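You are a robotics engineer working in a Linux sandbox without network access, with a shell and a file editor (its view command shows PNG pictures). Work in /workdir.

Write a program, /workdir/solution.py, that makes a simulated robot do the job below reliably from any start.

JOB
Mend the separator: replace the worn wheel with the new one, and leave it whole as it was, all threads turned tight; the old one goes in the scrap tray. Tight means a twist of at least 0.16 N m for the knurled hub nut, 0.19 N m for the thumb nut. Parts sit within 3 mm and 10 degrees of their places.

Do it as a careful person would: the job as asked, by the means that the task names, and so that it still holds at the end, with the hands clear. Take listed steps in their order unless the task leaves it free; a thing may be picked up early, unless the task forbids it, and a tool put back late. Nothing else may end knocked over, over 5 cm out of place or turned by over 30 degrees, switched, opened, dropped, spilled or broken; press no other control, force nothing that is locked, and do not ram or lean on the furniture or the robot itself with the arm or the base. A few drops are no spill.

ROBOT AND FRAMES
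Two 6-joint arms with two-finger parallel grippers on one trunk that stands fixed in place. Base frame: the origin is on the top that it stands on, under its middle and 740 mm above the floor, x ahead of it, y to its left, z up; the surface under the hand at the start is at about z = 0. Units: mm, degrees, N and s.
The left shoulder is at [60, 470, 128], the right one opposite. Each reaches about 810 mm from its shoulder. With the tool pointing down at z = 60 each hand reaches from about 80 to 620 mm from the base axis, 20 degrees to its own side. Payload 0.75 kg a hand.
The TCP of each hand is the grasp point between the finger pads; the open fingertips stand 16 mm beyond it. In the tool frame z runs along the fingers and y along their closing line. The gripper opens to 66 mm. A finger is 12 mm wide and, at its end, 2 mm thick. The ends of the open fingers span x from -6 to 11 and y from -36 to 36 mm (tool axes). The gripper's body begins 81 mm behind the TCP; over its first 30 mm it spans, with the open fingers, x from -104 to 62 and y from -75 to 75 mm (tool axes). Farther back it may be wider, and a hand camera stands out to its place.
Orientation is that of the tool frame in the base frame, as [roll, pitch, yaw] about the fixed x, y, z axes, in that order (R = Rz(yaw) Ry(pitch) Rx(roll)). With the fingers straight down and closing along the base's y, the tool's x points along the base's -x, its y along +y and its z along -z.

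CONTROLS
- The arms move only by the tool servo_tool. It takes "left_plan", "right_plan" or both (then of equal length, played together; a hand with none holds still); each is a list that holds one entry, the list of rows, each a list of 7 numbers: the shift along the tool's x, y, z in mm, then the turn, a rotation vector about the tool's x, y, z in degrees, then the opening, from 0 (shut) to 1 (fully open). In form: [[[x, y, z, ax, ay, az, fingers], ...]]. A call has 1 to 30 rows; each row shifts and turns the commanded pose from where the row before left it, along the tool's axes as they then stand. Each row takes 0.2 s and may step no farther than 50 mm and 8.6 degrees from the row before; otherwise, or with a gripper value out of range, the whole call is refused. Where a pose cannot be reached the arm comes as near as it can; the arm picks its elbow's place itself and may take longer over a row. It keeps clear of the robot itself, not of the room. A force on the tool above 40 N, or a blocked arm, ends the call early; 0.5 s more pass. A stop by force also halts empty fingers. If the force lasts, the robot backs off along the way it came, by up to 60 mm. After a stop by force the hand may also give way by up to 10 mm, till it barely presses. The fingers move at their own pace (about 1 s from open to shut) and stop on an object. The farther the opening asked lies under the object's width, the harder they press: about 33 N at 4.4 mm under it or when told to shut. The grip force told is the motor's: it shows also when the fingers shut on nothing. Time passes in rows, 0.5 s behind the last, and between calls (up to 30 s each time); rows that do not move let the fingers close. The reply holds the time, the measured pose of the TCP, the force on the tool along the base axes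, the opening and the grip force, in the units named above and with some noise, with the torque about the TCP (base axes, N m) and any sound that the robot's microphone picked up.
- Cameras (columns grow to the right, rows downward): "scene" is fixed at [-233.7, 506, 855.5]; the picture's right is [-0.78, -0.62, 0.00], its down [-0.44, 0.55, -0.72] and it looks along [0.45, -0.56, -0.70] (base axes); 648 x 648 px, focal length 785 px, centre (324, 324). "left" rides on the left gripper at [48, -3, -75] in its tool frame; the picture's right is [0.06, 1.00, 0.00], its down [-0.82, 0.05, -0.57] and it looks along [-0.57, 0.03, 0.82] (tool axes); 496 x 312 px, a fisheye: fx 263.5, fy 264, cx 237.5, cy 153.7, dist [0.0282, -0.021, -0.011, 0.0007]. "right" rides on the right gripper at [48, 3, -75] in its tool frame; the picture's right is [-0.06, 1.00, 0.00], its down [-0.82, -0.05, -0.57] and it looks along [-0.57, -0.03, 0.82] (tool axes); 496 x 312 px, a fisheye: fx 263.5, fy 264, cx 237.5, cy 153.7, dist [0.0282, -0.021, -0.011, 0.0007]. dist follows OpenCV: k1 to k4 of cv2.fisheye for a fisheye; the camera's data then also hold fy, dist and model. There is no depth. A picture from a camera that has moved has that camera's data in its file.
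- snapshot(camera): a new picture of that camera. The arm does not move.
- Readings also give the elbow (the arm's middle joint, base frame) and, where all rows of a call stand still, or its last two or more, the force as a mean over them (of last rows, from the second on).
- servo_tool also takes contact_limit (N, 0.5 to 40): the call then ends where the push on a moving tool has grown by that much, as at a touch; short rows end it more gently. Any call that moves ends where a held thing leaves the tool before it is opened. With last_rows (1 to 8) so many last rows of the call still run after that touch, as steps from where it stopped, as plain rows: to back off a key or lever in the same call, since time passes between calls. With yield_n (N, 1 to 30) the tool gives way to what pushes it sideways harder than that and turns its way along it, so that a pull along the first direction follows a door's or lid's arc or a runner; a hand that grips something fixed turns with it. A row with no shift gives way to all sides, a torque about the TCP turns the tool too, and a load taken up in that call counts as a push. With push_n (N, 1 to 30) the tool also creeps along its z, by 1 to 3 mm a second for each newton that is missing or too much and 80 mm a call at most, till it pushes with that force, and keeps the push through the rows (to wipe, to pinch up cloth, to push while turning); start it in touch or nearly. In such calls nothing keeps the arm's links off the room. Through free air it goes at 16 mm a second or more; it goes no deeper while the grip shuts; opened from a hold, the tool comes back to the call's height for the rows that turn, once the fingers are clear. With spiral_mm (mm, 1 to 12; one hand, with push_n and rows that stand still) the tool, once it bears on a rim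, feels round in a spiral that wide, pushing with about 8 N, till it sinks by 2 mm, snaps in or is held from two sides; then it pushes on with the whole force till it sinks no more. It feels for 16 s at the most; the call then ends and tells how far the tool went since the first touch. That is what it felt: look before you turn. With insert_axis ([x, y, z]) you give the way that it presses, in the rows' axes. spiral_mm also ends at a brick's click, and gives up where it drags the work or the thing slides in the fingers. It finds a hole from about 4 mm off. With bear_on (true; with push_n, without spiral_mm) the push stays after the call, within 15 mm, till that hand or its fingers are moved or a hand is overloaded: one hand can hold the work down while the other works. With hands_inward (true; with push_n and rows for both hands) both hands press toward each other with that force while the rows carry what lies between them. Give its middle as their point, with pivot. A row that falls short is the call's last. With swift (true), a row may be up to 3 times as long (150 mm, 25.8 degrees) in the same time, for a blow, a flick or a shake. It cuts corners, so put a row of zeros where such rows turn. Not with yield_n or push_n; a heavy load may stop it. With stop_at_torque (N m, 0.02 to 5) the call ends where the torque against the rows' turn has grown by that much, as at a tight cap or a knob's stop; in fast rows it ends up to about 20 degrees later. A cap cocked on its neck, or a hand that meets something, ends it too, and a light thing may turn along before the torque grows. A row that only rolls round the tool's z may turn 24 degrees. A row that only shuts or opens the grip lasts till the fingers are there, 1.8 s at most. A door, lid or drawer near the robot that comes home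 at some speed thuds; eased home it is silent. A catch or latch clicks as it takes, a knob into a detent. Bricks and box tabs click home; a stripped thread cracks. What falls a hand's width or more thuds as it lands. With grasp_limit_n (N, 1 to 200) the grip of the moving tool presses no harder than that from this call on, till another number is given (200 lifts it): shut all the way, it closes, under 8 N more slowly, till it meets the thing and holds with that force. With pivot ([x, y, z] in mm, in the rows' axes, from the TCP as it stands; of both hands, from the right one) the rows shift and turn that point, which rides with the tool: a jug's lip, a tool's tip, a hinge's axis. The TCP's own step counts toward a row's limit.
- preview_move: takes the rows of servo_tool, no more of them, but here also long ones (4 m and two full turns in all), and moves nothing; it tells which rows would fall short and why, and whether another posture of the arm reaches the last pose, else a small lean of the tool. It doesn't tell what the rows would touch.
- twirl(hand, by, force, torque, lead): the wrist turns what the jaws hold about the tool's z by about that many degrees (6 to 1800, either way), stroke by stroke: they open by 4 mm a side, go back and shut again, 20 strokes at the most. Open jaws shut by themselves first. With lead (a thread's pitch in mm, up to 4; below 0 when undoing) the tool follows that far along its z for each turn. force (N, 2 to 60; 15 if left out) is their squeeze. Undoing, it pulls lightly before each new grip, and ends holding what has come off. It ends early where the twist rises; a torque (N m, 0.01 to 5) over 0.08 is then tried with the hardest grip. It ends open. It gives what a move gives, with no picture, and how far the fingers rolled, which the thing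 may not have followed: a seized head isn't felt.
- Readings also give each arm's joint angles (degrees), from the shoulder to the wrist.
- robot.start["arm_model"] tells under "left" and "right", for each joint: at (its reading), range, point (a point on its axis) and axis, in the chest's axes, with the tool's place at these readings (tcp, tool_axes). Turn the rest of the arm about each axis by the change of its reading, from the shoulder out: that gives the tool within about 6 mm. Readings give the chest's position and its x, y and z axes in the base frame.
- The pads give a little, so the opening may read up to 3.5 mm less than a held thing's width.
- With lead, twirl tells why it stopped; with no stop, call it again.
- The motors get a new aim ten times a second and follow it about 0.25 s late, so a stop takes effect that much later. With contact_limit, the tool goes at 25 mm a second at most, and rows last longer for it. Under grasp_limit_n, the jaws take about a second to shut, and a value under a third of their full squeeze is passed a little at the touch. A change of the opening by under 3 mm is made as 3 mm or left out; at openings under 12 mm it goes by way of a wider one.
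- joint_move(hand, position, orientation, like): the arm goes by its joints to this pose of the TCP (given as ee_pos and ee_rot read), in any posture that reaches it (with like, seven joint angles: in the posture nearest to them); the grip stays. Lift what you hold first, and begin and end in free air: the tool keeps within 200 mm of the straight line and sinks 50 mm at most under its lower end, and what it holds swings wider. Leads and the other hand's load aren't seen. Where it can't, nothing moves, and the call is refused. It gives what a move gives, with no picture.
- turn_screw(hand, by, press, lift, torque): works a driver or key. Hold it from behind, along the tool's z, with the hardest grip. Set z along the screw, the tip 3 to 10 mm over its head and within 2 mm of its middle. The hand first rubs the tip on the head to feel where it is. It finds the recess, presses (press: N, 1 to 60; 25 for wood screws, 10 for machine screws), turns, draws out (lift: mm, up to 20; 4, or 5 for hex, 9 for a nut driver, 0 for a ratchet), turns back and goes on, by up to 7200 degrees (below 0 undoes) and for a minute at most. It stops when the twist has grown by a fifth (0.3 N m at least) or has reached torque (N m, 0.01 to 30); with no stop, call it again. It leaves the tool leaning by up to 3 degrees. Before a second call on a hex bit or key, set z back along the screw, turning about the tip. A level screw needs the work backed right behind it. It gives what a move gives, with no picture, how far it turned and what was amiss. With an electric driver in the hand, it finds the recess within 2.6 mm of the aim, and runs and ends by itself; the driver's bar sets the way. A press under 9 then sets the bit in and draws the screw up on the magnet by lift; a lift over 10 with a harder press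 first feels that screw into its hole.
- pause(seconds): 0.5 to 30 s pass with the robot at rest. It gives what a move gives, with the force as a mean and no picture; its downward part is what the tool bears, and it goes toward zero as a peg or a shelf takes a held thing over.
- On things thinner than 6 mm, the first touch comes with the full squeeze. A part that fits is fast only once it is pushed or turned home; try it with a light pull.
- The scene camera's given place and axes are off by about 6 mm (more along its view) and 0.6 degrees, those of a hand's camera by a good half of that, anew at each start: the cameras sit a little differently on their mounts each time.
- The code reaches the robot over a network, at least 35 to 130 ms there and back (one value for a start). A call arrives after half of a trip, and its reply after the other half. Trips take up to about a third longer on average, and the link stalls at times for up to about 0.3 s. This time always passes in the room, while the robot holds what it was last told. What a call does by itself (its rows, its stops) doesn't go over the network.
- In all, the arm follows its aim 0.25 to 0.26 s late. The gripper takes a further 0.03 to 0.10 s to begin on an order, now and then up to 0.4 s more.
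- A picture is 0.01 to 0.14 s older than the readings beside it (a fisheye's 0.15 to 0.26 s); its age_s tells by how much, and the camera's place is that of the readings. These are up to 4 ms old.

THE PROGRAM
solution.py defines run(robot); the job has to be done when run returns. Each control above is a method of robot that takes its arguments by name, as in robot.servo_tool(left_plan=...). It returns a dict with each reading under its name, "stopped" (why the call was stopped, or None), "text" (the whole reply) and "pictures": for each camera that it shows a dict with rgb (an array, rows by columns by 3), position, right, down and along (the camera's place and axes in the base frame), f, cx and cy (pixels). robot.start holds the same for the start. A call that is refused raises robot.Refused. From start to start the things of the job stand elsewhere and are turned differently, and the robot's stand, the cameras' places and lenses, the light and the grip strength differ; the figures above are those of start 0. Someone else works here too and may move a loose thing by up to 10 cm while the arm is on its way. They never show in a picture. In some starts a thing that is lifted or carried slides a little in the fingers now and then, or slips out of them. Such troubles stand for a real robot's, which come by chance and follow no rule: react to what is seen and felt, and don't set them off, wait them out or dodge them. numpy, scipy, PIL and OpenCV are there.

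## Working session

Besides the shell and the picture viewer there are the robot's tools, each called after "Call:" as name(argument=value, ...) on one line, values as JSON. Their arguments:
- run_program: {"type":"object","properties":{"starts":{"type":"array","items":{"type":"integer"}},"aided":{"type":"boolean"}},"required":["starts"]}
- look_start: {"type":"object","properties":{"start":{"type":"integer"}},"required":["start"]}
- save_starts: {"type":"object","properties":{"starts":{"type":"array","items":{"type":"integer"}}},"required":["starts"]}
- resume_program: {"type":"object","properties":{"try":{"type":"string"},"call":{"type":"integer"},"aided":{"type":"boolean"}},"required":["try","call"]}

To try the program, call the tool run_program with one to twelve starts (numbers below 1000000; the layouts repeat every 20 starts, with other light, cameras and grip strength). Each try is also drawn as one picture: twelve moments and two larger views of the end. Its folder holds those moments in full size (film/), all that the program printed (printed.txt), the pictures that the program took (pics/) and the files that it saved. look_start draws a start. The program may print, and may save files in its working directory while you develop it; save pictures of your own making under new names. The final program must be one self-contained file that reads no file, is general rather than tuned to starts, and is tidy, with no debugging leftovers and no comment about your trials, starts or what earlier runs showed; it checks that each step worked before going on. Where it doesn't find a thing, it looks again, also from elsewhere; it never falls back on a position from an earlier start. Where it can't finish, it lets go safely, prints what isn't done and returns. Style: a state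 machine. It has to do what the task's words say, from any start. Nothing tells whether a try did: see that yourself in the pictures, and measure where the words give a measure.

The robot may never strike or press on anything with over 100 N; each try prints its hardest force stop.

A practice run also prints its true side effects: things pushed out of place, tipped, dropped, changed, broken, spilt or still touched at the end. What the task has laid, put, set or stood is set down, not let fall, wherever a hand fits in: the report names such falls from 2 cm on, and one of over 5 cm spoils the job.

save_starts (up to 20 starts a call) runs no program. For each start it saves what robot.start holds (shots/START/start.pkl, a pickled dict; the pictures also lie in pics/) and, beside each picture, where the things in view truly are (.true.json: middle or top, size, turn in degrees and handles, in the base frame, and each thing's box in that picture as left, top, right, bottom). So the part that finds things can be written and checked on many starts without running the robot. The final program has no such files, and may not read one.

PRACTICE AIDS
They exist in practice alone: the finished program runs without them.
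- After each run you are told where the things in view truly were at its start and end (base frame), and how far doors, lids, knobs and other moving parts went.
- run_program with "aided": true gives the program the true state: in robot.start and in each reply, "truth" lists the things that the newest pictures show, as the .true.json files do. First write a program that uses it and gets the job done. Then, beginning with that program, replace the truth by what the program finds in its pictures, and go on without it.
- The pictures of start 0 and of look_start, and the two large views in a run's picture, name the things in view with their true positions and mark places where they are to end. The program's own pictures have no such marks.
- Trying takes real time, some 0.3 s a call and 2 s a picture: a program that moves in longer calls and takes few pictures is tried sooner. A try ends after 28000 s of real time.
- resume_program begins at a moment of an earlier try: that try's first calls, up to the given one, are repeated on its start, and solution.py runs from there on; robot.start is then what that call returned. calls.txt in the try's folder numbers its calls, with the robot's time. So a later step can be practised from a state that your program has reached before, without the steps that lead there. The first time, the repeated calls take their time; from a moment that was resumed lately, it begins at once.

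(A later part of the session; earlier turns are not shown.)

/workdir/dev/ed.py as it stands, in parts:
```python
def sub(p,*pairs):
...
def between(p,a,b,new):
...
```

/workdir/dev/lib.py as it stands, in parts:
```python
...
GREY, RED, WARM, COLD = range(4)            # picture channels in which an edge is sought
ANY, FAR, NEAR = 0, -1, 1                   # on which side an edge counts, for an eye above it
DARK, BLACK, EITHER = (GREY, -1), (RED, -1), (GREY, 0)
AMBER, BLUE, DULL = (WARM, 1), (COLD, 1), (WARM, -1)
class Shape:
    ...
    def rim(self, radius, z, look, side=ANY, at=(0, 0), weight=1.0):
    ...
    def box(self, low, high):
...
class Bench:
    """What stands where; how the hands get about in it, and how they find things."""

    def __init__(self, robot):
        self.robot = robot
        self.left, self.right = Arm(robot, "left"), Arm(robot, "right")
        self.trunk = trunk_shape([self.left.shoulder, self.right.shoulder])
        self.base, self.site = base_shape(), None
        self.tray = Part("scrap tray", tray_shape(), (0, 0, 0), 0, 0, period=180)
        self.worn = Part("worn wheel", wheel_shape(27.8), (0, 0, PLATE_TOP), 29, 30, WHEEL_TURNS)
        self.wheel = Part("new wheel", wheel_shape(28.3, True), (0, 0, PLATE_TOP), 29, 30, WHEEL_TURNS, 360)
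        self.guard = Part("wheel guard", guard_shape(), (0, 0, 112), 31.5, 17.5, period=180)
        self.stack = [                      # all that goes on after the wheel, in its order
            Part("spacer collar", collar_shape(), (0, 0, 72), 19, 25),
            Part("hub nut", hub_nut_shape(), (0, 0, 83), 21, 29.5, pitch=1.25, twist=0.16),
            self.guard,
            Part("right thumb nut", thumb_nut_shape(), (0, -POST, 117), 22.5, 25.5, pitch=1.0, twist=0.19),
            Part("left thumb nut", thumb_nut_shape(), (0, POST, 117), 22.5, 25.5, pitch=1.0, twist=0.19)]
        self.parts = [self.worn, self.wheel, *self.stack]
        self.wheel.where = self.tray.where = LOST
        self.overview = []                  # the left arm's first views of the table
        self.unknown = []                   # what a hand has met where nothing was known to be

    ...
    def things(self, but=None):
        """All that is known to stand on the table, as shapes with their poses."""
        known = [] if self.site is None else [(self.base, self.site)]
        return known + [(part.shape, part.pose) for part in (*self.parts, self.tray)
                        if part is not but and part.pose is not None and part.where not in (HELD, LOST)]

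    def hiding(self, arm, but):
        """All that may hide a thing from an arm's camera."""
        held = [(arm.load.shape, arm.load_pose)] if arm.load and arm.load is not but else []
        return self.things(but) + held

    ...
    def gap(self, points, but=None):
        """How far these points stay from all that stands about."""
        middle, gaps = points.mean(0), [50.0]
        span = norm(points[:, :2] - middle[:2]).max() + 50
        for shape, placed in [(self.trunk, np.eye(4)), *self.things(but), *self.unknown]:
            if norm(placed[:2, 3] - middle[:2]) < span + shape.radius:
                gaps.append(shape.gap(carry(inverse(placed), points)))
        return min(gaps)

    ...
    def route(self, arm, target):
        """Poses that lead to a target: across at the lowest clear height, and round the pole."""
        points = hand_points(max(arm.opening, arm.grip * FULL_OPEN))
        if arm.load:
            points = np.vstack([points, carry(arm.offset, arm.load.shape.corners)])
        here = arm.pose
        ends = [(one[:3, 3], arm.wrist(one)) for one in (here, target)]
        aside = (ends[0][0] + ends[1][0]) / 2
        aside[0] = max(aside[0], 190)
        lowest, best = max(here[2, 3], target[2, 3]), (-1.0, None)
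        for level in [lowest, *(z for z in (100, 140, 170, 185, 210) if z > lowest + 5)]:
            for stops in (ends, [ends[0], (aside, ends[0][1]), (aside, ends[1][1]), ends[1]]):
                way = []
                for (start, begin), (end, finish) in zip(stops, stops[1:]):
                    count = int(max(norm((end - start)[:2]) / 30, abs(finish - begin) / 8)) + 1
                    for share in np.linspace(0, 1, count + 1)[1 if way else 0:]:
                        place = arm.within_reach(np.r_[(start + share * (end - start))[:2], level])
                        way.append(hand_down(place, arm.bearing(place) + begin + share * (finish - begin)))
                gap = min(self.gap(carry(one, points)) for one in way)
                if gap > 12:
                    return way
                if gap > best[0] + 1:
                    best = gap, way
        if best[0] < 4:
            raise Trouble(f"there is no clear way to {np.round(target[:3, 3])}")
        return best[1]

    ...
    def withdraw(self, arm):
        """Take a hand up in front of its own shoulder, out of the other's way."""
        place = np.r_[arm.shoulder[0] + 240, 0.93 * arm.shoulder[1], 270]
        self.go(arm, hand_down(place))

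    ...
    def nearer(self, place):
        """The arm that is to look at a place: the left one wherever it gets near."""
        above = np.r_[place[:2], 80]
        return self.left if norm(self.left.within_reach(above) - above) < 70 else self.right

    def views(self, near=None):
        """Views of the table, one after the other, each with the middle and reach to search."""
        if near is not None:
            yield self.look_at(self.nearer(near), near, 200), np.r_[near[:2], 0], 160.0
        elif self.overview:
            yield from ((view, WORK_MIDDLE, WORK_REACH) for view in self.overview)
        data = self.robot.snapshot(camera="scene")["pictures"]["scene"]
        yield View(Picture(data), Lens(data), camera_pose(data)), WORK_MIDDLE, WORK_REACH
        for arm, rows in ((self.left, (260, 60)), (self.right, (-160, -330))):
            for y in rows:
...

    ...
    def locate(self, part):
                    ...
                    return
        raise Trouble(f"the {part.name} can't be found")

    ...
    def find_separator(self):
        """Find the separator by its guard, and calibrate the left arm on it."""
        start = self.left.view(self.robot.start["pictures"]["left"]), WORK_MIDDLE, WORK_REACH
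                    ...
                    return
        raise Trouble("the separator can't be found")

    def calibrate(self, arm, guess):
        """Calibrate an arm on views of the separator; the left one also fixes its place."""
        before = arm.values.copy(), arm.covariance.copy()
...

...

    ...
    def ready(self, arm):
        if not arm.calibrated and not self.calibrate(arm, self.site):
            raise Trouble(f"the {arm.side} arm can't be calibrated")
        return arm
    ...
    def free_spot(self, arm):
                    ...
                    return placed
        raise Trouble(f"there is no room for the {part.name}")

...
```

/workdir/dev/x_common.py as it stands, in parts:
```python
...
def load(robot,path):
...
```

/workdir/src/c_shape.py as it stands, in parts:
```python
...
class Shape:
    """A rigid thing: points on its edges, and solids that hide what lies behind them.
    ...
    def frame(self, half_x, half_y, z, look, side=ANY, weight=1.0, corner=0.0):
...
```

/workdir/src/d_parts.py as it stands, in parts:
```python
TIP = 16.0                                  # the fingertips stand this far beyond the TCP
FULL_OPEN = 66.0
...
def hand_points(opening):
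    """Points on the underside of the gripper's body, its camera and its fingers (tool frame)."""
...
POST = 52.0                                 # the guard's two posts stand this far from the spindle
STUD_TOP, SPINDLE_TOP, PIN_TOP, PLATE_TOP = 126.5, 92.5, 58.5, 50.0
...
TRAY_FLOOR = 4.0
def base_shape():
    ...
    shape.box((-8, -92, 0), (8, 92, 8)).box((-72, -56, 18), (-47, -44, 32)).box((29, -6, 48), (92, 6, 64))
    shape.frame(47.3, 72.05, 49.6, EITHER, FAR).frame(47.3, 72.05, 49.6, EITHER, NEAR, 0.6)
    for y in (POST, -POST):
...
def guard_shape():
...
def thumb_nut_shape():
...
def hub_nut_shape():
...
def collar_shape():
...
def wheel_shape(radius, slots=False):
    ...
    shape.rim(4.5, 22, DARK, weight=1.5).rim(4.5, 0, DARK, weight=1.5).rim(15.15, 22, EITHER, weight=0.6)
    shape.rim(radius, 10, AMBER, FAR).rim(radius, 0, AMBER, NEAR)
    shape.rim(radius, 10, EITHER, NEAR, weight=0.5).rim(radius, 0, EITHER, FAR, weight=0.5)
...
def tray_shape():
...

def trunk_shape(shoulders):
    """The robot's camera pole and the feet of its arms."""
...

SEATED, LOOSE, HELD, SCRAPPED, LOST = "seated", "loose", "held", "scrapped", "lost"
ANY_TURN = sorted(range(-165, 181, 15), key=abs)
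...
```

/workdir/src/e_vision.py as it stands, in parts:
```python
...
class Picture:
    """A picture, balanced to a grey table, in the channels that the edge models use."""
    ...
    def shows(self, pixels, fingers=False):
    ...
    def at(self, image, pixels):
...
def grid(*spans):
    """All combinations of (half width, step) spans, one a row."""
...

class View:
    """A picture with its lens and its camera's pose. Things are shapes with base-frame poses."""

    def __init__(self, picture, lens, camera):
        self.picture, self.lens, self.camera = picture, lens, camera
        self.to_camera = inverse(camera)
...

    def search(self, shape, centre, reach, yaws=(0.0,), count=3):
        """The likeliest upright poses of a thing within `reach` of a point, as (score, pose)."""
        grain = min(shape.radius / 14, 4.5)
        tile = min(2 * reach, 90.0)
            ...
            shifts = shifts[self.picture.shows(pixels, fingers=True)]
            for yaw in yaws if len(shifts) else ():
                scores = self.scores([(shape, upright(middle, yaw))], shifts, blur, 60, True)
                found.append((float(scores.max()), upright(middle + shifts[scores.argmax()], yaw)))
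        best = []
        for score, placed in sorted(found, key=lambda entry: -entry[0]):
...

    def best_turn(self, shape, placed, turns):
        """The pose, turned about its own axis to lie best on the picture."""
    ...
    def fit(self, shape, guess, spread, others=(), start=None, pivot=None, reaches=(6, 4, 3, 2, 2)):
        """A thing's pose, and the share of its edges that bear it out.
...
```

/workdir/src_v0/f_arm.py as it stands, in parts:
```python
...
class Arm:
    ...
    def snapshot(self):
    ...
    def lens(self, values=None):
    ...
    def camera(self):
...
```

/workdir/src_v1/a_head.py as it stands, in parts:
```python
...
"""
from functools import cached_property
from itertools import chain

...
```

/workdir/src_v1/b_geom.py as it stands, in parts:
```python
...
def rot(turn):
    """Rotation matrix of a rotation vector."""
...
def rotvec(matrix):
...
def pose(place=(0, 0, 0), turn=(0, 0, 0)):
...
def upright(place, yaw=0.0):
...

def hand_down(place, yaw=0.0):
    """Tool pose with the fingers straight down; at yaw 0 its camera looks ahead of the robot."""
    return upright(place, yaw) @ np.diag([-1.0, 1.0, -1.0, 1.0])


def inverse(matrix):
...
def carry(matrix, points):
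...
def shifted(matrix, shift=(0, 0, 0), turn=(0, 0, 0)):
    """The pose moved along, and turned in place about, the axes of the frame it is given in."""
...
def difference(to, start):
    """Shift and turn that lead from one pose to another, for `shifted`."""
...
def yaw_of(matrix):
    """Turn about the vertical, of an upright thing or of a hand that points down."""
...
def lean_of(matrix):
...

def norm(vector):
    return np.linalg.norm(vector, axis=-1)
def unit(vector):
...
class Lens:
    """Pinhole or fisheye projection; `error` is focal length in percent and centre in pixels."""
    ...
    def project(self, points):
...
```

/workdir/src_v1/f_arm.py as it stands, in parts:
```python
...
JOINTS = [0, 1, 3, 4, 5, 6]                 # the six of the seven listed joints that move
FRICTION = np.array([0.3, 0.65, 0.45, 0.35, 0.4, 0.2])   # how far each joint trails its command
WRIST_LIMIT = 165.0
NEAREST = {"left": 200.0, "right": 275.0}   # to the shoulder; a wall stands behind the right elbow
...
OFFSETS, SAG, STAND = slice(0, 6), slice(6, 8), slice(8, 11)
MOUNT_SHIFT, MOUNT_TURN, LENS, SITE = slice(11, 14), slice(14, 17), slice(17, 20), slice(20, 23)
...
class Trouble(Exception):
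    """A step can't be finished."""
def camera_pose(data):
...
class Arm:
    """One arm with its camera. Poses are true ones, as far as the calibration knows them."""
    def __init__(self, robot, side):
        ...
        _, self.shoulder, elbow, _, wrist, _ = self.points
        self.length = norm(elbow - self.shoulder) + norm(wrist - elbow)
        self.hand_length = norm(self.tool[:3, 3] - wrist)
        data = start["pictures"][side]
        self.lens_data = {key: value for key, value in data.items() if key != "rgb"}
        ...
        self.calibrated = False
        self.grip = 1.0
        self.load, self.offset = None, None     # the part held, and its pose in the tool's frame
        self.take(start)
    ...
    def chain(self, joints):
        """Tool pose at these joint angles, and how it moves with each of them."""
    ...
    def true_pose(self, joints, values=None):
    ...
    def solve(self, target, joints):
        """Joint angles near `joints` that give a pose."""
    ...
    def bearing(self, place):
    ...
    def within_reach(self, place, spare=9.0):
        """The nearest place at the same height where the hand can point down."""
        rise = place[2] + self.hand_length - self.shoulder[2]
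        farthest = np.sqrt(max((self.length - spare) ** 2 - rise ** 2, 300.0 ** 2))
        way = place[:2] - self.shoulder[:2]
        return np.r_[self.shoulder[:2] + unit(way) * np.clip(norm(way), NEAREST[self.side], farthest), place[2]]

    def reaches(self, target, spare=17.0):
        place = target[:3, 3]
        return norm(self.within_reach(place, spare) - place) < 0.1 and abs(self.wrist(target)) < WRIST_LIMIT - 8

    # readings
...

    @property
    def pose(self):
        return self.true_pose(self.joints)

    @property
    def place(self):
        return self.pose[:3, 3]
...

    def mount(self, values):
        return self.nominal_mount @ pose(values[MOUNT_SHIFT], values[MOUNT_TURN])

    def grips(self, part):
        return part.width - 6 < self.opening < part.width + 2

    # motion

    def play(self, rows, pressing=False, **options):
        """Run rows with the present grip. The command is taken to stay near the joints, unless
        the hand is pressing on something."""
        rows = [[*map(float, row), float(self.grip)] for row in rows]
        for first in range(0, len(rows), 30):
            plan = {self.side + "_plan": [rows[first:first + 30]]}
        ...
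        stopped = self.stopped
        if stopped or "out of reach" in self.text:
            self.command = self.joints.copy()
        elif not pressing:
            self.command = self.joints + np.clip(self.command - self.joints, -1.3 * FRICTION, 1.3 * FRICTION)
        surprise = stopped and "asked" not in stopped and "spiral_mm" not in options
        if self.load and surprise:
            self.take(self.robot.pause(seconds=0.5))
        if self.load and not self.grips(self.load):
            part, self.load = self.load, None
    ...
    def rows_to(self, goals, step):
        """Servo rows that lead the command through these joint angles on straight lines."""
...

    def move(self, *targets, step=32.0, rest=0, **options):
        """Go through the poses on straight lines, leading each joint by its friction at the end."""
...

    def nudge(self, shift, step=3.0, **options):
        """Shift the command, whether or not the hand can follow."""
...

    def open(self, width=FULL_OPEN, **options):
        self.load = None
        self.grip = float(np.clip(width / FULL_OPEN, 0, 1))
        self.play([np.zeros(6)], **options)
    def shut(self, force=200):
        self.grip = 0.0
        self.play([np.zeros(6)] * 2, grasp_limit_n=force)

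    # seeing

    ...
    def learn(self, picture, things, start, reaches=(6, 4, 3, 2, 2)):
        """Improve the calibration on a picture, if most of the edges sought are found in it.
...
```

View /tmp/m.png

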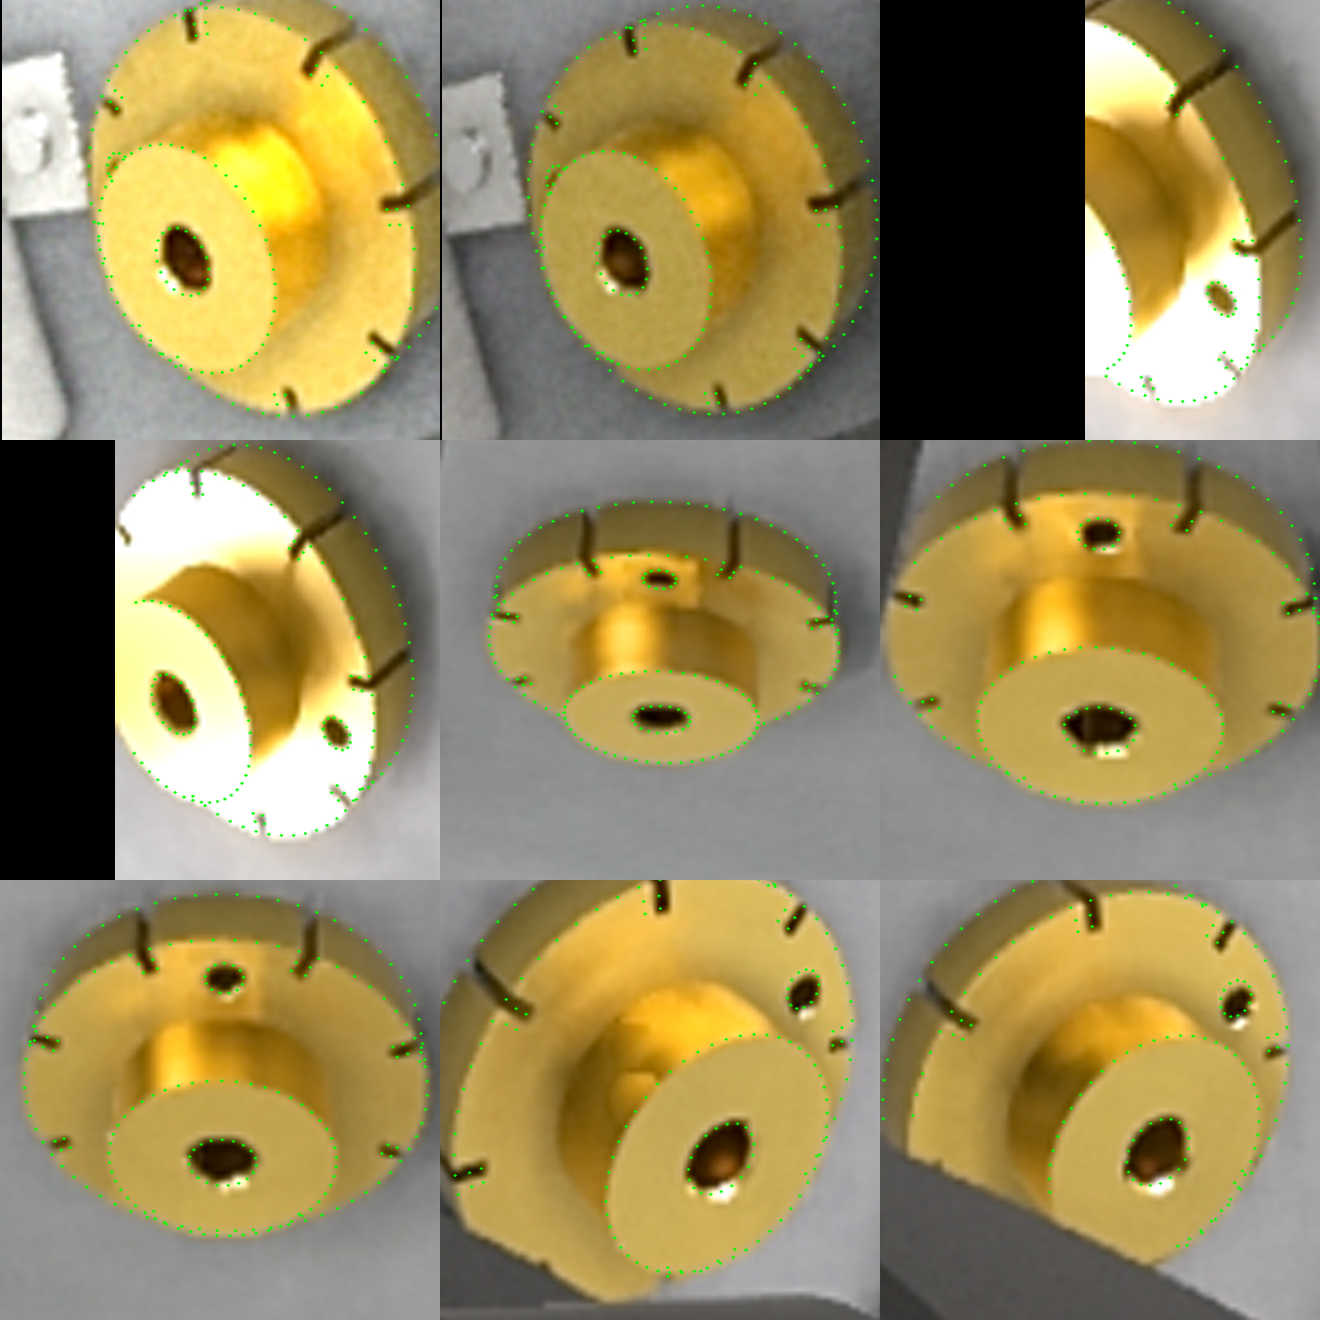

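```bash
cd /workdir && cat > /tmp/ed2.py <<'E'
from ed import *
sub('src/b_geom.py',
('''def hand_down(place, yaw=0.0):
    """Tool pose with the fingers straight down; at yaw 0 its camera looks ahead of the robot."""
    return upright(place, yaw) @ np.diag([-1.0, 1.0, -1.0, 1.0])
''','''def hand_down(place, yaw=0.0, tilt=(0, 0, 0)):
    """Tool pose with the fingers down; at yaw 0 its camera looks ahead of the robot."""
    return upright(place, yaw) @ np.diag([-1.0, 1.0, -1.0, 1.0]) @ pose(turn=tilt)
'''),
('''def norm(vector):''','''def tilt_of(tool):
    """The `tilt` that `hand_down` takes to give this pose."""
    return rotvec(inverse(hand_down((0, 0, 0), yaw_of(tool))) @ tool)


def norm(vector):'''))
sub('src/d_parts.py',
('''    shape.frame(47.3, 72.05, 49.6, EITHER, FAR)''','''    shape.frame(47.3, 72.05, 49.6, EITHER, FAR)'''),
('shape.rim(radius, 10, AMBER, FAR).rim(radius, 0, AMBER, NEAR)','shape.rim(radius, 10, AMBER, FAR).rim(radius - 0.4, 0, AMBER, NEAR)'),
('''def trunk_shape(''','''def leaflet_shape():
    """The room that is left to the leaflet behind the separator, in the separator's frame."""
    shape = Shape()
    for z in range(0, 270, 30):
        shape.box((95 + 0.4 * z, -150, z), (230, 150, z + 30))
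    return shape


def trunk_shape('''))
between('src/d_parts.py','SEATED, LOOSE, HELD',None,'''SEATED, LOOSE, ASTRAY, HELD, SCRAPPED, LOST = "seated", "loose", "astray", "held", "scrapped", "lost"
ANY_TURN = tuple(sorted(range(-165, 181, 15), key=abs))
WHEEL_TURNS = (-60, 60, -75, 75, -90, 90, -105, 105, -120)      # fingers clear of both posts


@dataclass(eq=False)
class Part:
    """A loose thing, and what is known of its whereabouts."""

    name: str
    shape: Shape
    seat: tuple = (0, 0, 0)                 # its place, in the separator's frame
    hold: float = 0.0                       # the TCP's height over its origin, and its width there
    width: float = 0.0
    turns: tuple = ANY_TURN                 # the hand's yaws on it, the best first
    period: float = 0.0                     # the turn after which it looks alike; 0 if it is round
    leans: tuple = (0,)                     # how far from upright it can come to rest
    pitch: float = 0.0                      # of a nut's thread, and the twist that makes it tight
    twist: float = 0.0
    plain: Shape = None                     # its shape without the marks that tell its turn
    colour: tuple = ((0, -300), (999, 300))     # least and most GREY and WARM
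    where: str = SEATED
    pose: np.ndarray = None
    tight: bool = False

    @property
    def peg(self):
        return STUD_TOP if self.seat[2] > SPINDLE_TOP else SPINDLE_TOP

    def middle(self, placed):
        return carry(placed, self.shape.middle)

    def grounded(self, placed, level=0.0):
        """The pose, raised or sunk till the part touches a level."""
        return shifted(placed, (0, 0, level - carry(placed, self.shape.corners)[:, 2].min()))

    def rests(self, lean, yaw=0.0):
        """Its poses on the table at one lean, with its middle over the origin."""
        if lean % 180:
            yaws = np.arange(0, 180 if self.leans[-1] == 90 == lean else 360, 18)
        else:
            yaws = yaw + (np.arange(-90, 90, 7.5) if self.period == 180 else np.zeros(1))
        turned = [upright((0, 0, 0), one) @ pose(turn=(0, lean, 0)) for one in yaws]
        return [self.grounded(shifted(one, -self.middle(one))) for one in turned]

    def grasp(self, placed, yaw, above=0.0):
        """The tool's pose on it, upright: a nut lies near the wrist's axis, all else amid the pads."""
        tool = hand_down(placed[:3, 3] + (0, 0, self.hold + above), yaw)
        return tool @ pose((-0.6 if self.pitch else -2.5, 0, 0))

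    def pinch(self, placed, yaw, tilt):
        """A tool pose on it however it lies, and the width that the fingers find there."""
        tool = hand_down((0, 0, 0), yaw, (0, tilt, 0))
        _, across, along = placed[:3, 2] @ tool[:3, :3]
        height, width = self.hold - TIP + 3, self.width
        if abs(across) > 0.7:
            height, width = self.shape.middle[2], 2 * self.shape.middle[2]
        elif along > -0.4 and self.shape.drums[0][2] > self.width / 2 + 2:
            height, width = 5.0, 2 * self.shape.drums[0][2]
        tool[:3, 3] = carry(placed, (0, 0, height))
        return tool @ pose((-2.8, 0, 3 - TIP)), width
''')
sub('src/a_head.py',('from functools','from dataclasses import dataclass\nfrom functools'))

between('src/e_vision.py','    def search(self','        grain = min(','''    def search(self, shape, centre, reach, rests, count=3):
        """The likeliest of these poses, moved to within `reach` of a point, as (score, pose)."""
''')
sub('src/e_vision.py',
('''            for yaw in yaws if len(shifts) else ():
                scores = self.scores([(shape, upright(middle, yaw))], shifts, blur, 60, True)
                found.append((float(scores.max()), upright(middle + shifts[scores.argmax()], yaw)))
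''','''            for rest in rests if len(shifts) else ():
                scores = self.scores([(shape, shifted(rest, middle))], shifts, blur, 60, True)
                found.append((float(scores.max()), shifted(rest, middle + shifts[scores.argmax()])))
'''),
('''support



class View''','''support


class View'''),
('''    def best_turn(''','''    def colour(self, shape, placed):
        """GREY and WARM, as most of a thing shows them."""
        inside = shape.middle + 0.7 * (shape.corners - shape.middle)
        pixels = self.lens.project(carry(self.to_camera @ placed, inside))
        if self.picture.shows(pixels).any():
            pixels = pixels[self.picture.shows(pixels)]
        return np.array([np.median(self.picture.at(self.picture.channels[k], pixels)) for k in (GREY, WARM)])

    def best_turn('''))

sub('src/f_arm.py',
('''FRICTION = np.array([0.3, 0.65, 0.45, 0.35, 0.4, 0.2])   # how far each joint trails its command
''','''FRICTION = np.array([0.27, 0.64, 0.4, 0.17, 0.17, 0.22])    # how far each joint trails its command
DROOP = np.array([0, 0.55, -0.1, 0, 0.2, 0])                # and how far gravity takes it beyond it
'''),
('''        self.length = norm(elbow - self.shoulder) + norm(wrist - elbow)
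''','''        self.upper_arm, self.forearm = norm(elbow - self.shoulder), norm(wrist - elbow)
'''),
('''        self.grip = 1.0
        self.load,''','''        self.grip, self.span = 1.0, 0.0         # the opening asked for; the width last gripped
        self.load,'''),
('''        farthest = np.sqrt(max((self.length - spare) ** 2 - rise ** 2, 300.0 ** 2))
        way = place[:2] - self.shoulder[:2]
        return np.r_[self.shoulder[:2] + unit(way) * np.clip(norm(way), NEAREST[self.side], farthest), place[2]]
''','''        farthest = np.sqrt(max((self.upper_arm + self.forearm - spare) ** 2 - rise ** 2, 300.0 ** 2))
        way = place[:2] - self.shoulder[:2]
        way = unit(way) * np.clip(norm(way), NEAREST[self.side], farthest)
        return np.r_[self.shoulder[:2] + way, place[2]]
'''),
('''        place = target[:3, 3]
        return norm(self.within_reach(place, spare) - place) < 0.1 and abs(self.wrist(target)) < WRIST_LIMIT - 8
''','''        """Whether the arm can take up a pose, with something to spare in all its joints."""
        wrist = carry(target, (0, 0, -self.hand_length))
        below = wrist - (0, 0, self.hand_length)
        if (norm(self.within_reach(below, spare) - below) > 0.1
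                or abs(self.wrist(target)) > WRIST_LIMIT - 8 - 0.8 * norm(tilt_of(target))):
            return False
        way = wrist - self.shoulder
        cosine = (self.forearm ** 2 + way @ way - self.upper_arm ** 2) / (2 * self.forearm * norm(way))
        slope = np.arcsin(unit(way)[2]) - np.arccos(np.clip(cosine, -1, 1))
        bend = np.degrees(np.arccos(np.r_[np.cos(slope) * unit(way[:2]), np.sin(slope)] @ target[:3, 2]))
        return 25 < bend < self.limits[4, 1] - 10
'''),
('''    def grips(self, part):
        return part.width - 6 < self.opening < part.width + 2

''',''),
('''        if stopped or "out of reach" in self.text:
            self.command = self.joints.copy()
        elif not pressing:
            self.command = self.joints + np.clip(self.command - self.joints, -1.3 * FRICTION, 1.3 * FRICTION)
''','''        if stopped or "push_n" in options or "out of reach" in self.text:
            self.command = self.joints + DROOP
        elif not pressing:
            self.command = self.joints + self.trail
'''),
('if self.load and not self.grips(self.load):','if self.load and self.opening < self.span - 5:'),
('''    def mount(self, values):''','''    @property
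    def trail(self):
        """How far the command is ahead of each joint, within what friction can hold."""
        return np.clip(self.command - self.joints, -1.15 * FRICTION, 1.15 * FRICTION)

    def mount(self, values):'''),
('''        rows = [[*map(float, row), float(self.grip)] for row in rows]
''','''        rows = [[*map(float, row), float(np.clip(self.grip, 0, 1))] for row in rows]
'''),
('self.grip = float(np.clip(width / FULL_OPEN, 0, 1))','self.grip = width / FULL_OPEN'),
('''        self.play([np.zeros(6)] * 2, grasp_limit_n=force)
''','''        self.play([np.zeros(6)] * 2, grasp_limit_n=force)
        self.span = self.opening
'''))
between('src/f_arm.py','    def move(self','    def nudge(','''    def lead(self, heading):
        """How far the command must be ahead for the joints to go this way."""
        sign = np.sign(heading) * (np.abs(heading) > 0.02)
        return np.where((sign == 0) | (self.trail * sign > FRICTION), self.trail, FRICTION * sign)

    def move(self, *targets, step=32.0, rest=0, **options):
        """Go through the poses on straight lines, leading each joint by its friction."""
        path, here = [self.joints], self.pose
        for target in targets:
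            way = difference(target, here)
            for share in (0.25, 0.75, 1.0):
                path.append(self.solve(shifted(here, share * way[:3], share * way[3:]), path[-1]))
            here = target
        goals = [path[0] + self.lead(path[1] - path[0])]
        goals += [path[k] + self.lead(path[k] - path[k - 1]) for k in range(3, len(path), 3)]
        self.play(self.rows_to(goals, step) + [np.zeros(6)] * rest, **options)

    def settle(self, target, within=0.7, height=1.2, tries=5):
        """Correct the pose until it lies this near the target, sideways and in height.

        The last millimetres are left to the elbow and the wrist, which stick the least.
        """
        for _ in range(tries):
            error = difference(target, self.pose)
            if norm(error[:2]) < within and abs(error[2]) < height and norm(error[3:]) < 1.6:
                return
            slope = self.chain(self.joints)[1]
            change = np.r_[0, 0, np.linalg.lstsq(slope[[0, 1, 2, 5], 2:], error[[0, 1, 2, 5]], 0.001)[0]]
            if norm(error - slope @ change) > 1.4:
                change = np.linalg.solve(slope, error)
            goal = self.joints + change + self.lead(change * (np.abs(change) > 0.06))
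            self.play(self.rows_to([goal], 8) + [np.zeros(6)])

''')
sub('src/f_arm.py',('''    def open(self''','''    def push(self, force, **options):
        """Go on along the fingers till the hand bears on something with this force."""
        self.play([np.zeros(6)] * 2, push_n=force, **options)

    def open(self'''))
E
dev/py /tmp/ed2.py && cat > src/g_bench.py <<'E'


# ------------------------------------------------------------------------------------- bench

WORK_MIDDLE, WORK_REACH = np.array([250.0, 60.0, 0.0]), 380.0     # the part of the table searched
HOVER = 45.0                                # a hand looks at a part from this far off its grasp
TILTS = (0, 20, -20, 38, -38, 45, -45)      # of a hand that takes a part as it lies
# How far a thing may be shifted and turned from where it is thought to be.
ON_TABLE, ON_SEAT, ANYHOW = (4, 4, 1.2, 0.6, 0.6, 8), (0.5, 0.5, 4, 1.5, 1.5, 3), (4, 4, 2.5, 7, 7, 10)
# Looks at the separator that calibrate an arm: how far back, how high, and the hand's yaw.
CALIBRATION = ((45, 225, 0), (85, 190, 0), (50, 195, 50), (50, 195, -60), (35, 185, 0))


def site_of(values):
    x, y, yaw = values[SITE]
    return upright((x, y, 0), yaw)


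def stands(placed):
    """Whether a part stands upright on the table, or on the floor of the tray."""
    return lean_of(placed) < 8 and placed[2, 3] < TRAY_FLOOR + 5


def backed_off(tool, distance=HOVER):
    return tool @ pose((0, 0, -distance))


class Bench:
    """What stands where; how the hands get about in it, and how they find things."""

    def __init__(self, robot):
        self.robot = robot
        self.left, self.right = Arm(robot, "left"), Arm(robot, "right")
        self.trunk = trunk_shape([self.left.shoulder, self.right.shoulder])
        self.base, self.leaflet, self.site = base_shape(), leaflet_shape(), None
        self.tray = Part("scrap tray", tray_shape(), period=180, where=LOST)
        wheel = dict(seat=(0, 0, PLATE_TOP), hold=29, width=30, turns=WHEEL_TURNS, leans=(0, 90, 137, 180))
        self.worn = Part("worn wheel", wheel_shape(27.8), colour=((0, 10), (125, 70)), **wheel)
        self.wheel = Part("new wheel", wheel_shape(28.3, True), period=360, plain=wheel_shape(28.3),
                          colour=((80, 20), (999, 300)), where=LOST, **wheel)
        self.guard = Part("wheel guard", guard_shape(), (0, 0, 112), 31.5, 17.5, period=180)
        thumb = dict(hold=22.5, width=25.5, leans=(0, 47, 90, 180), pitch=1.0, twist=0.19)
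        self.stack = [                      # all that goes on after the wheel, in its order
            Part("spacer collar", collar_shape(), (0, 0, 72), 19, 25, leans=(0, 90)),
            Part("hub nut", hub_nut_shape(), (0, 0, 83), 21, 29.5, leans=(0, 90), pitch=1.25, twist=0.16,
                 colour=((60, -25), (999, 25))),
            self.guard,
            Part("right thumb nut", thumb_nut_shape(), (0, -POST, 117), **thumb),
            Part("left thumb nut", thumb_nut_shape(), (0, POST, 117), **thumb)]
        self.parts = [self.worn, self.wheel, *self.stack]
        self.overview = []                  # the left arm's first views of the table
        self.unknown = []                   # what a hand has met where nothing was known to be

    def seat(self, part, rise=0.0):
        return self.site @ pose(np.add(part.seat, (0, 0, rise)))

    def things(self, but=None):
        """All that is known to stand on the table, as shapes with their poses."""
        known = [] if self.site is None else [(self.base, self.site)]
        return known + [(part.shape, part.pose) for part in (*self.parts, self.tray)
                        if part is not but and part.pose is not None and part.where not in (HELD, LOST)]

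    def hiding(self, arm, but):
        """All that may hide a thing from an arm's camera."""
        held = [(arm.load.shape, arm.load_pose)] if arm.load and arm.load is not but else []
        return [(self.trunk, np.eye(4)), *self.things(but), *held]

    # getting about

    def gap(self, points, but=None):
        """How far these points stay from all that stands about."""
        middle, gaps = points.mean(0), [50.0]
        span = norm(points[:, :2] - middle[:2]).max() + 50
        leaflet = [] if self.site is None else [(self.leaflet, self.site)]
        for shape, placed in [(self.trunk, np.eye(4)), *leaflet, *self.things(but), *self.unknown]:
            if norm(placed[:2, 3] - middle[:2]) < span + shape.radius:
                gaps.append(shape.gap(carry(inverse(placed), points)))
        return min(gaps)

    def hand_gap(self, tool, part, width):
        """The room round a hand that opens on a part; its fingertips need the least."""
        points = hand_points(min(width + 12, FULL_OPEN))
        tips, rest = carry(tool, points[points[:, 2] >= 0]), carry(tool, points[points[:, 2] < 0])
        return min(3 * self.gap(tips, part), self.gap(rest, part), 2 * rest[:, 2].min())

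    def route(self, arm, target):
        """Poses that lead to a target: across at the lowest clear height, and round the pole."""
        points = hand_points(min(max(arm.opening, arm.grip * FULL_OPEN), FULL_OPEN))
        if arm.load:
            points = np.vstack([points, carry(arm.offset, arm.load.shape.corners)])
        here = arm.pose
        start, end = (np.r_[one[:2, 3], arm.wrist(one), tilt_of(one)] for one in (here, target))
        aside = (start + end)[:2] / 2
        aside[0] = max(aside[0], 190)
        detour = [start, np.r_[aside, start[2:]], np.r_[aside, end[2:]], end]
        lowest, best = max(here[2, 3], target[2, 3]), (-1.0, None)
        for level in [lowest, *(z for z in (100, 140, 170, 185, 210) if z > lowest + 5)]:
            for stops in ([start, end], detour):
                way = []
                for one, other in zip(stops, stops[1:]):
                    count = int(max(norm((other - one)[:2]) / 30, norm((other - one)[2:]) / 8)) + 1
                    for x, y, wrist, *tilt in np.linspace(one, other, count + 1)[1 if way else 0:]:
                        place = np.array([x, y, level])
                        place = arm.within_reach(place) if norm(tilt) < 10 else place
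                        way.append(hand_down(place, arm.bearing(place) + wrist, tilt))
                gap = min(min(self.gap(swept), swept[:, 2].min()) for swept in (carry(one, points) for one in way))
                if gap > 12:
                    return way
                if gap > best[0] + 1:
                    best = gap, way
        if best[0] < 3:
            raise Trouble(f"there is no clear way to {np.round(target[:3, 3])}")
        return best[1]

    def travel(self, arm, target, rest=0):
        other = self.right if arm is self.left else self.left
        if abs(other.place[1] - other.shoulder[1]) > 120:
            self.withdraw(other)
        self.go(arm, target, rest)

    def go(self, arm, target, rest=0):
        way, here = self.route(arm, target), arm.pose
        way = [one for one in way if min(norm(difference(one, end)) for end in (here, target)) > 4]
        arm.move(*way, target, rest=rest)

    def withdraw(self, arm):
        """Take a hand up in front of its own shoulder, out of the other's way."""
        self.go(arm, hand_down((arm.shoulder[0] + 240, 0.93 * arm.shoulder[1], 270)))

    # looking

    def looks(self, arm, place, height, aside=0.0):
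        """Views of a place from above and from several sides, as far as the hand has room."""
        farthest = WORK_MIDDLE[0] + 90 if self.site is None else self.site[0, 3] + 40
        for yaw in (0, -90, 90, 180):
            spot = np.r_[place[:2], height] + rot((0, 0, yaw)) @ (-30, aside, 0)
            spot[0] = min(spot[0], farthest)
            tool = hand_down(arm.within_reach(spot, 15), yaw)
            eye = inverse(tool @ arm.mount(arm.values))
            column, row = Lens(arm.lens_data).project(carry(eye, place))
            if (arm.reaches(tool, 14) and 20 < column < 476 and 25 < row < 200
                    and self.gap(carry(tool, hand_points(FULL_OPEN))) > 15):
                arm.grip = 0.0 if arm.load else 1.0
                self.travel(arm, tool, rest=2)
                yield arm.view()

    def look_at(self, arm, place, height, aside=0.0):
        for view in self.looks(arm, place, height, aside):
            return view
        raise Trouble(f"the {arm.side} hand can't look at {np.round(place)}")

    def nearer(self, place):
        """The arm that is to look at a place: the left one wherever it gets near."""
        above = np.r_[place[:2], 80]
        return self.left if norm(self.left.within_reach(above) - above) < 70 else self.right

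    def views(self, near=None):
        """Views of the table, one after the other, each with the middle and reach to search."""
        if near is None:
            yield from ((view, WORK_MIDDLE, WORK_REACH) for view in self.overview)
        else:
            near, arm = np.r_[near[:2], 0], self.nearer(near)
            aside = -170 if arm.load else 0
            yield from ((view, near, 170.0) for view in islice(self.looks(arm, near, 220, aside), 2))
            self.withdraw(arm)
        data = self.robot.snapshot(camera="scene")["pictures"]["scene"]
        yield View(Picture(data), Lens(data), camera_pose(data)), WORK_MIDDLE, WORK_REACH
        for arm, rows in ((self.left, (250, 20)), (self.right, (-200,))):
            for y in rows:
                for x in (360, 260, 160, 70):
                    place = np.array([x, y, 0.0])
                    yield from ((view, place, 260.0) for view in islice(self.looks(arm, place, 220), 1))

    def measure(self, view, part, guess, others):
        """Fit a part near a guess. Gives how well it fits, from 0 to 1, and its pose."""
        shape = part.plain or part.shape
        if not stands(guess):
            placed, support = view.fit(shape, guess, ANYHOW, others, pivot=pose(part.middle(guess)))
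        else:
            placed, support = view.fit(shape, guess, ON_TABLE, others, reaches=(8, 5, 3, 2))
        if stands(placed):
            placed = upright(placed[:3, 3], yaw_of(placed))
            if part.plain and support > 0.5:
                placed = view.best_turn(part.shape, placed, np.arange(0, 360, 2.5))
                placed = view.fit(part.shape, placed, (1, 1, 0.5, 0.1, 0.1, 2), others)[0]
        least, most = part.colour
        colour = view.colour(shape, placed)
        return support * ((least < colour) & (colour < most)).all(), placed

    def vacant(self, part, placed):
        """Whether a part can lie so: in front of the leaflet, in nothing else, and not in the air."""
        middle = part.middle(placed)
        if middle[0] > self.site[0, 3] + 160:
            return False
        corners = carry(placed, part.shape.corners)
        return part is self.tray or (self.gap(middle[None], part) > 2
                                     and min(corners[:, 2].min(), self.gap(corners, part)) < 8)

    def sight(self, arm, view, part, reach):
        """A thing's pose, sought within `reach` of where it was; None if it isn't there."""
        last = part.pose
        middle = part.middle(last) * (1, 1, 0)
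        turns = np.arange(-30, 31, 6) if part.period == 180 or lean_of(last) > 20 else (0,)
        rests = [upright((0, 0, 0), turn) @ shifted(last, -middle) for turn in turns]
        for _, guess in view.search(part.plain or part.shape, middle, reach, rests):
            if self.vacant(part, guess):
                support, placed = self.measure(view, part, guess, self.hiding(arm, part))
                if support > 0.6:
                    return placed
        return None

    def likely(self, arm, view, part, centre, reach, leans):
        """Where, and at what lean, a view may show a part: (merit, pose), the best first."""
        areas = [(centre, reach, leans)]
        if len(leans) > 1 or part is self.guard:
            levels = [PLATE_TOP + 1, PLATE_TOP + 10] + [117.0] * (self.guard.where == SEATED)
            middle = centre if reach < 80 else self.site[:3, 3]
            if norm((centre - self.site[:3, 3])[:2]) < reach + 80:
                areas += [(np.r_[middle[:2], z], min(reach, 80), (*leans, 25)) for z in levels]
        found = []
        for middle, span, tried in areas:
            for lean in tried:
                for score, guess in view.search(part.plain or part.shape, middle, span, part.rests(lean)):
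                    if score > 0.22 and self.vacant(part, guess):
                        support, placed = self.measure(view, part, guess, self.hiding(arm, part))
                        found.append((score + support + 0.05 * stands(placed), placed))
        return sorted(found, key=lambda entry: -entry[0])

    def locate(self, part):
        """Find a thing: near where it was last, then everywhere; then look at it more closely."""
        last = part.pose
        leans = (0,) if last is None else part.leans
        tried = []
        for view, centre, reach in self.views(None if last is None else last[:3, 3]):
            for merit, guess in self.likely(self.left, view, part, centre, reach, leans)[:3]:
                place = part.middle(guess)
                if merit < 0.95 or any(norm(place - one) < 25 for one in tried):
                    continue
                tried.append(place)
                arm = self.ready(self.nearer(place))
                height, aside = max(place[2] + 90, 160), -170 if arm.load else 0
                for close in islice(self.looks(arm, place, height, aside), 2):
                    found = self.likely(arm, close, part, place * (1, 1, 0), 40, leans)
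                    if found and found[0][0] > 1.05:
                        return found[0][1]
        raise Trouble(f"the {part.name} can't be found")

    def see_seated(self, view, part, rises=(0.0,)):
        """How far a part stands above its seat, on its peg; None if it isn't seen there."""
        shape, others = part.plain or part.shape, self.things(part)
        fits = [view.fit(shape, self.seat(part, rise), ON_SEAT, others) for rise in rises]
        placed, support = max(fits, key=lambda fit: fit[1])
        return placed[2, 3] - part.seat[2] if support > 0.6 and lean_of(placed) < 6 else None

    def see_grip(self, arm):
        """Measure the part in the fingers; whether it could be made out."""
        view, part, tool = arm.view(), arm.load, arm.pose
        guess, pinch = arm.load_pose, tool @ pose((0, 0, TIP - 3))
        marked = part.period and lean_of(guess) < 20
        shape = part.shape if marked else part.plain or part.shape
        shifts = grid((4.8, 0.6), (1.2, 0.6), (9, 1.5))
        scores = view.scores([(shape, guess)], shifts @ tool[:3, :3].T) - 0.004 * norm(shifts)
        start = shifts[scores.argmax()]
        if marked:
            moved = shifted(guess, tool[:3, :3] @ start)
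            guess = shifted(view.best_turn(shape, moved, np.arange(-12, 12.1, 1.5)), -tool[:3, :3] @ start)
        placed, support = view.fit(shape, guess, (3, 1, 4, 1.5, 4, 3), (), start, pinch)
        change = difference(placed, guess)
        if abs(change[2]) < 1.8 and norm(change[3:5]) < 3:
            placed, support = view.fit(shape, guess, (2, 1, 0.6, 0.7, 0.7, 3), (), start * (1, 1, 0), pinch)
        if support > 0.5:
            arm.offset = inverse(tool) @ placed
        return support > 0.5

    # the separator

    def find_separator(self):
        """Find the separator by its guard, and calibrate the left arm on it."""
        guard = pose(self.guard.seat)
        rests = [upright((0, 0, guard[2, 3]), yaw) for yaw in range(-18, 19, 6)]
        start = self.left.view(self.robot.start["pictures"]["left"]), WORK_MIDDLE, WORK_REACH
        for view, centre, reach in chain([start], self.views()):
            for score, guess in view.search(self.guard.shape, centre, reach, rests, 1):
                if score > 0.5 and self.calibrate(self.left, guess @ inverse(guard)):
                    return
        raise Trouble("the separator can't be found")

    def calibrate(self, arm, guess):
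        """Calibrate an arm on views of the separator; the left one also fixes its place."""
        before = arm.values.copy(), arm.covariance.copy()
        mounted = [part for part in self.parts if part.where == SEATED]
        sought = self.guard if self.guard in mounted else None

        def things(values, _):
            site = site_of(values)
            return [(part.shape, site @ pose(part.seat)) for part in mounted] + [(self.base, site)]

        arm.values[SITE] = *guess[:2, 3], yaw_of(guess)
        if arm is self.right:
            arm.covariance[SITE, SITE] = np.diag([1.5, 1.5, 0.3]) ** 2
        good, taken = 0, []
        for back, height, turn in CALIBRATION:
            site = site_of(arm.values)
            yaw = turn if arm is self.left else 70 + 0.7 * turn
            place = carry(site @ upright((0, 0, 0), yaw), (-back, 0, height))
            arm.grip = 1.0
            self.travel(arm, hand_down(arm.within_reach(place, 15), yaw_of(site) + yaw), rest=2)
            view, start = arm.view(), arm.values.copy()
            taken.append((view, arm.joints))
            if not good:
                shifts = grid((39, 1.5), (39, 1.5), (16, 4))
                mark = (sought.shape, site @ pose(sought.seat)) if sought else (self.base, site)
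                shift = shifts[view.scores([mark], shifts, most=80).argmax()]
                start[SITE][:2] += shift[:2]
                start[STAND][0] -= shift[2]
            reaches = (10, 8, 6, 4, 3, 2, 2) if good < 2 else (6, 4, 3, 2, 2)
            good += arm.learn(view.picture, things, start, reaches)
        if good < 4:
            arm.values, arm.covariance = before
            return False
        if arm is self.left:
            self.site = site_of(arm.values)
            self.overview = [View(view.picture, view.lens, arm.true_pose(joints) @ arm.mount(arm.values))
                             for view, joints in (taken[2], taken[3], taken[0])]
            for part in mounted:
                part.pose = self.seat(part)
        arm.calibrated = True
        return True

    def ready(self, arm):
        if not arm.calibrated and not self.calibrate(arm, self.site):
            raise Trouble(f"the {arm.side} arm can't be calibrated")
        return arm

    # choosing

    def feasible(self, arm, part, tool, width, room=8.0):
        return (arm.reaches(tool) and arm.reaches(backed_off(tool))
                and self.hand_gap(tool, part, width) > room)

    def fitting_grasp(self, part, placed):
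        """A pose in which the left hand can take a standing part, and then put it on."""
        seat = self.seat(part)
        for turn in part.turns if stands(placed) else ():
            tool = part.grasp(placed, yaw_of(placed) + turn)
            if (self.feasible(self.left, part, tool, part.width)
                    and (not part.period or self.left.reaches(part.grasp(seat, yaw_of(seat) + turn)))):
                return tool
        return None

    def any_grasp(self, arm, part, placed, room):
        """A tool pose on a part, as nearly from its top as there is room for, and the width there."""
        axis = placed[:3, 2]
        if norm(axis[:2]) < 0.4:
            yaws = arm.bearing(placed[:3, 3]) + np.array(ANY_TURN)
        else:
            turns = (0, 180, 90, -90) if abs(axis[2]) < 0.4 else (0, 180)
            yaws = np.degrees(np.arctan2(axis[1], axis[0])) + np.array(turns)
        grasps = [part.pinch(placed, yaw, tilt) for yaw in yaws for tilt in TILTS]
        for tool, width in sorted(grasps, key=lambda grasp: round(self.askew(part, placed, grasp[0]) / 6)):
            if self.feasible(arm, part, tool, width, room):
                return tool, width
        return None

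    @staticmethod
    def askew(part, placed, tool):
        """The angle between the fingers and the way down a part's axis."""
        angle = 180 - lean_of(inverse(tool) @ placed)
        return min(angle, 180 - angle) if part.leans[-1] == 90 else angle

    def releases(self, arm):
        """How the held part can be set down, as (its pose on letting go, its pose at rest).

        It is turned toward upright as far as the table leaves room for the tilted hand; failing that,
        onto its side.
        """
        part, tool = arm.load, hand_down((0, 0, 0))
        held, hand = tool @ arm.offset, hand_points(arm.opening + 14)
        if part.leans[-1] == 90 and held[2, 2] < 0:
            held = held @ pose(2 * part.shape.middle, (180, 0, 0))
            arm.offset = inverse(tool) @ held
        axis = held[:3, 2]
        for goal, slack in (((0, 0, 1), 30), (unit(axis * (1, 1, 0)), 8), ((0, 0, -1), 30), (axis, 1)):
            angle = np.degrees(np.arccos(np.clip(axis @ goal, -1, 1)))
            pivot = unit(np.cross(axis, goal))
            for turn in np.arange(min(angle, 51), angle - slack, -3):
                placed = part.grounded(pose(turn=turn * pivot) @ held)
                if carry(placed @ inverse(arm.offset), hand[hand[:, 2] < 0])[:, 2].min() > 9:
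                    rest = part.grounded(pose(turn=angle * pivot) @ held)
                    yield [shifted(one, -part.middle(one) * (1, 1, 0)) for one in (placed, rest)]
                    break

    def free_spot(self, arm):
        """Where to set the held part down: on the robot's side of the separator, with room round it."""
        part, centre = arm.load, self.site[:3, 3]
        spots = centre + grid((280, 20), (280, 20), (0, 1))
        spots = spots[(spots[:, 0] > 50) & (spots[:, 0] < centre[0] + 20)]
        spots = sorted(spots, key=lambda spot: norm(spot - centre - (-40, 40, 0)))
        spots = [spot for spot in spots if self.gap(spot + np.array([(0, 0, 5), (0, 0, 20)])) > 45]
        for release, rest in self.releases(arm):
            for spot in spots:
                for yaw in range(0, -360, -45):
                    placed, resting = upright(spot, yaw) @ release, upright(spot, yaw) @ rest
                    if (self.gap(carry(resting, part.shape.corners)) > 32
                            and self.feasible(arm, part, placed @ inverse(arm.offset), arm.span, 12)
                            and self.handy(part, resting)):
                        return placed, resting
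        raise Trouble(f"there is no room for the {part.name}")

    def handy(self, part, placed):
        """Whether a part that lies so can be taken as is needed next, and is in no other's way."""
        if stands(placed):
            if self.fitting_grasp(part, placed) is None:
                return False
        else:
            grasp = self.any_grasp(self.left, part, placed, 8)
            if grasp is None or self.askew(part, placed, grasp[0]) > lean_of(placed) - 35:
                return False
        self.unknown.append((part.shape, placed))
        sooner = [other for other in self.parts[:self.parts.index(part)] if other.where == LOOSE]
        free = all(self.fitting_grasp(other, other.pose) is not None for other in sooner)
        self.unknown.pop()
        return free
E
sed -i 's/from itertools import chain/from itertools import chain, islice/' src/a_head.py
```

```text
(no output)
```

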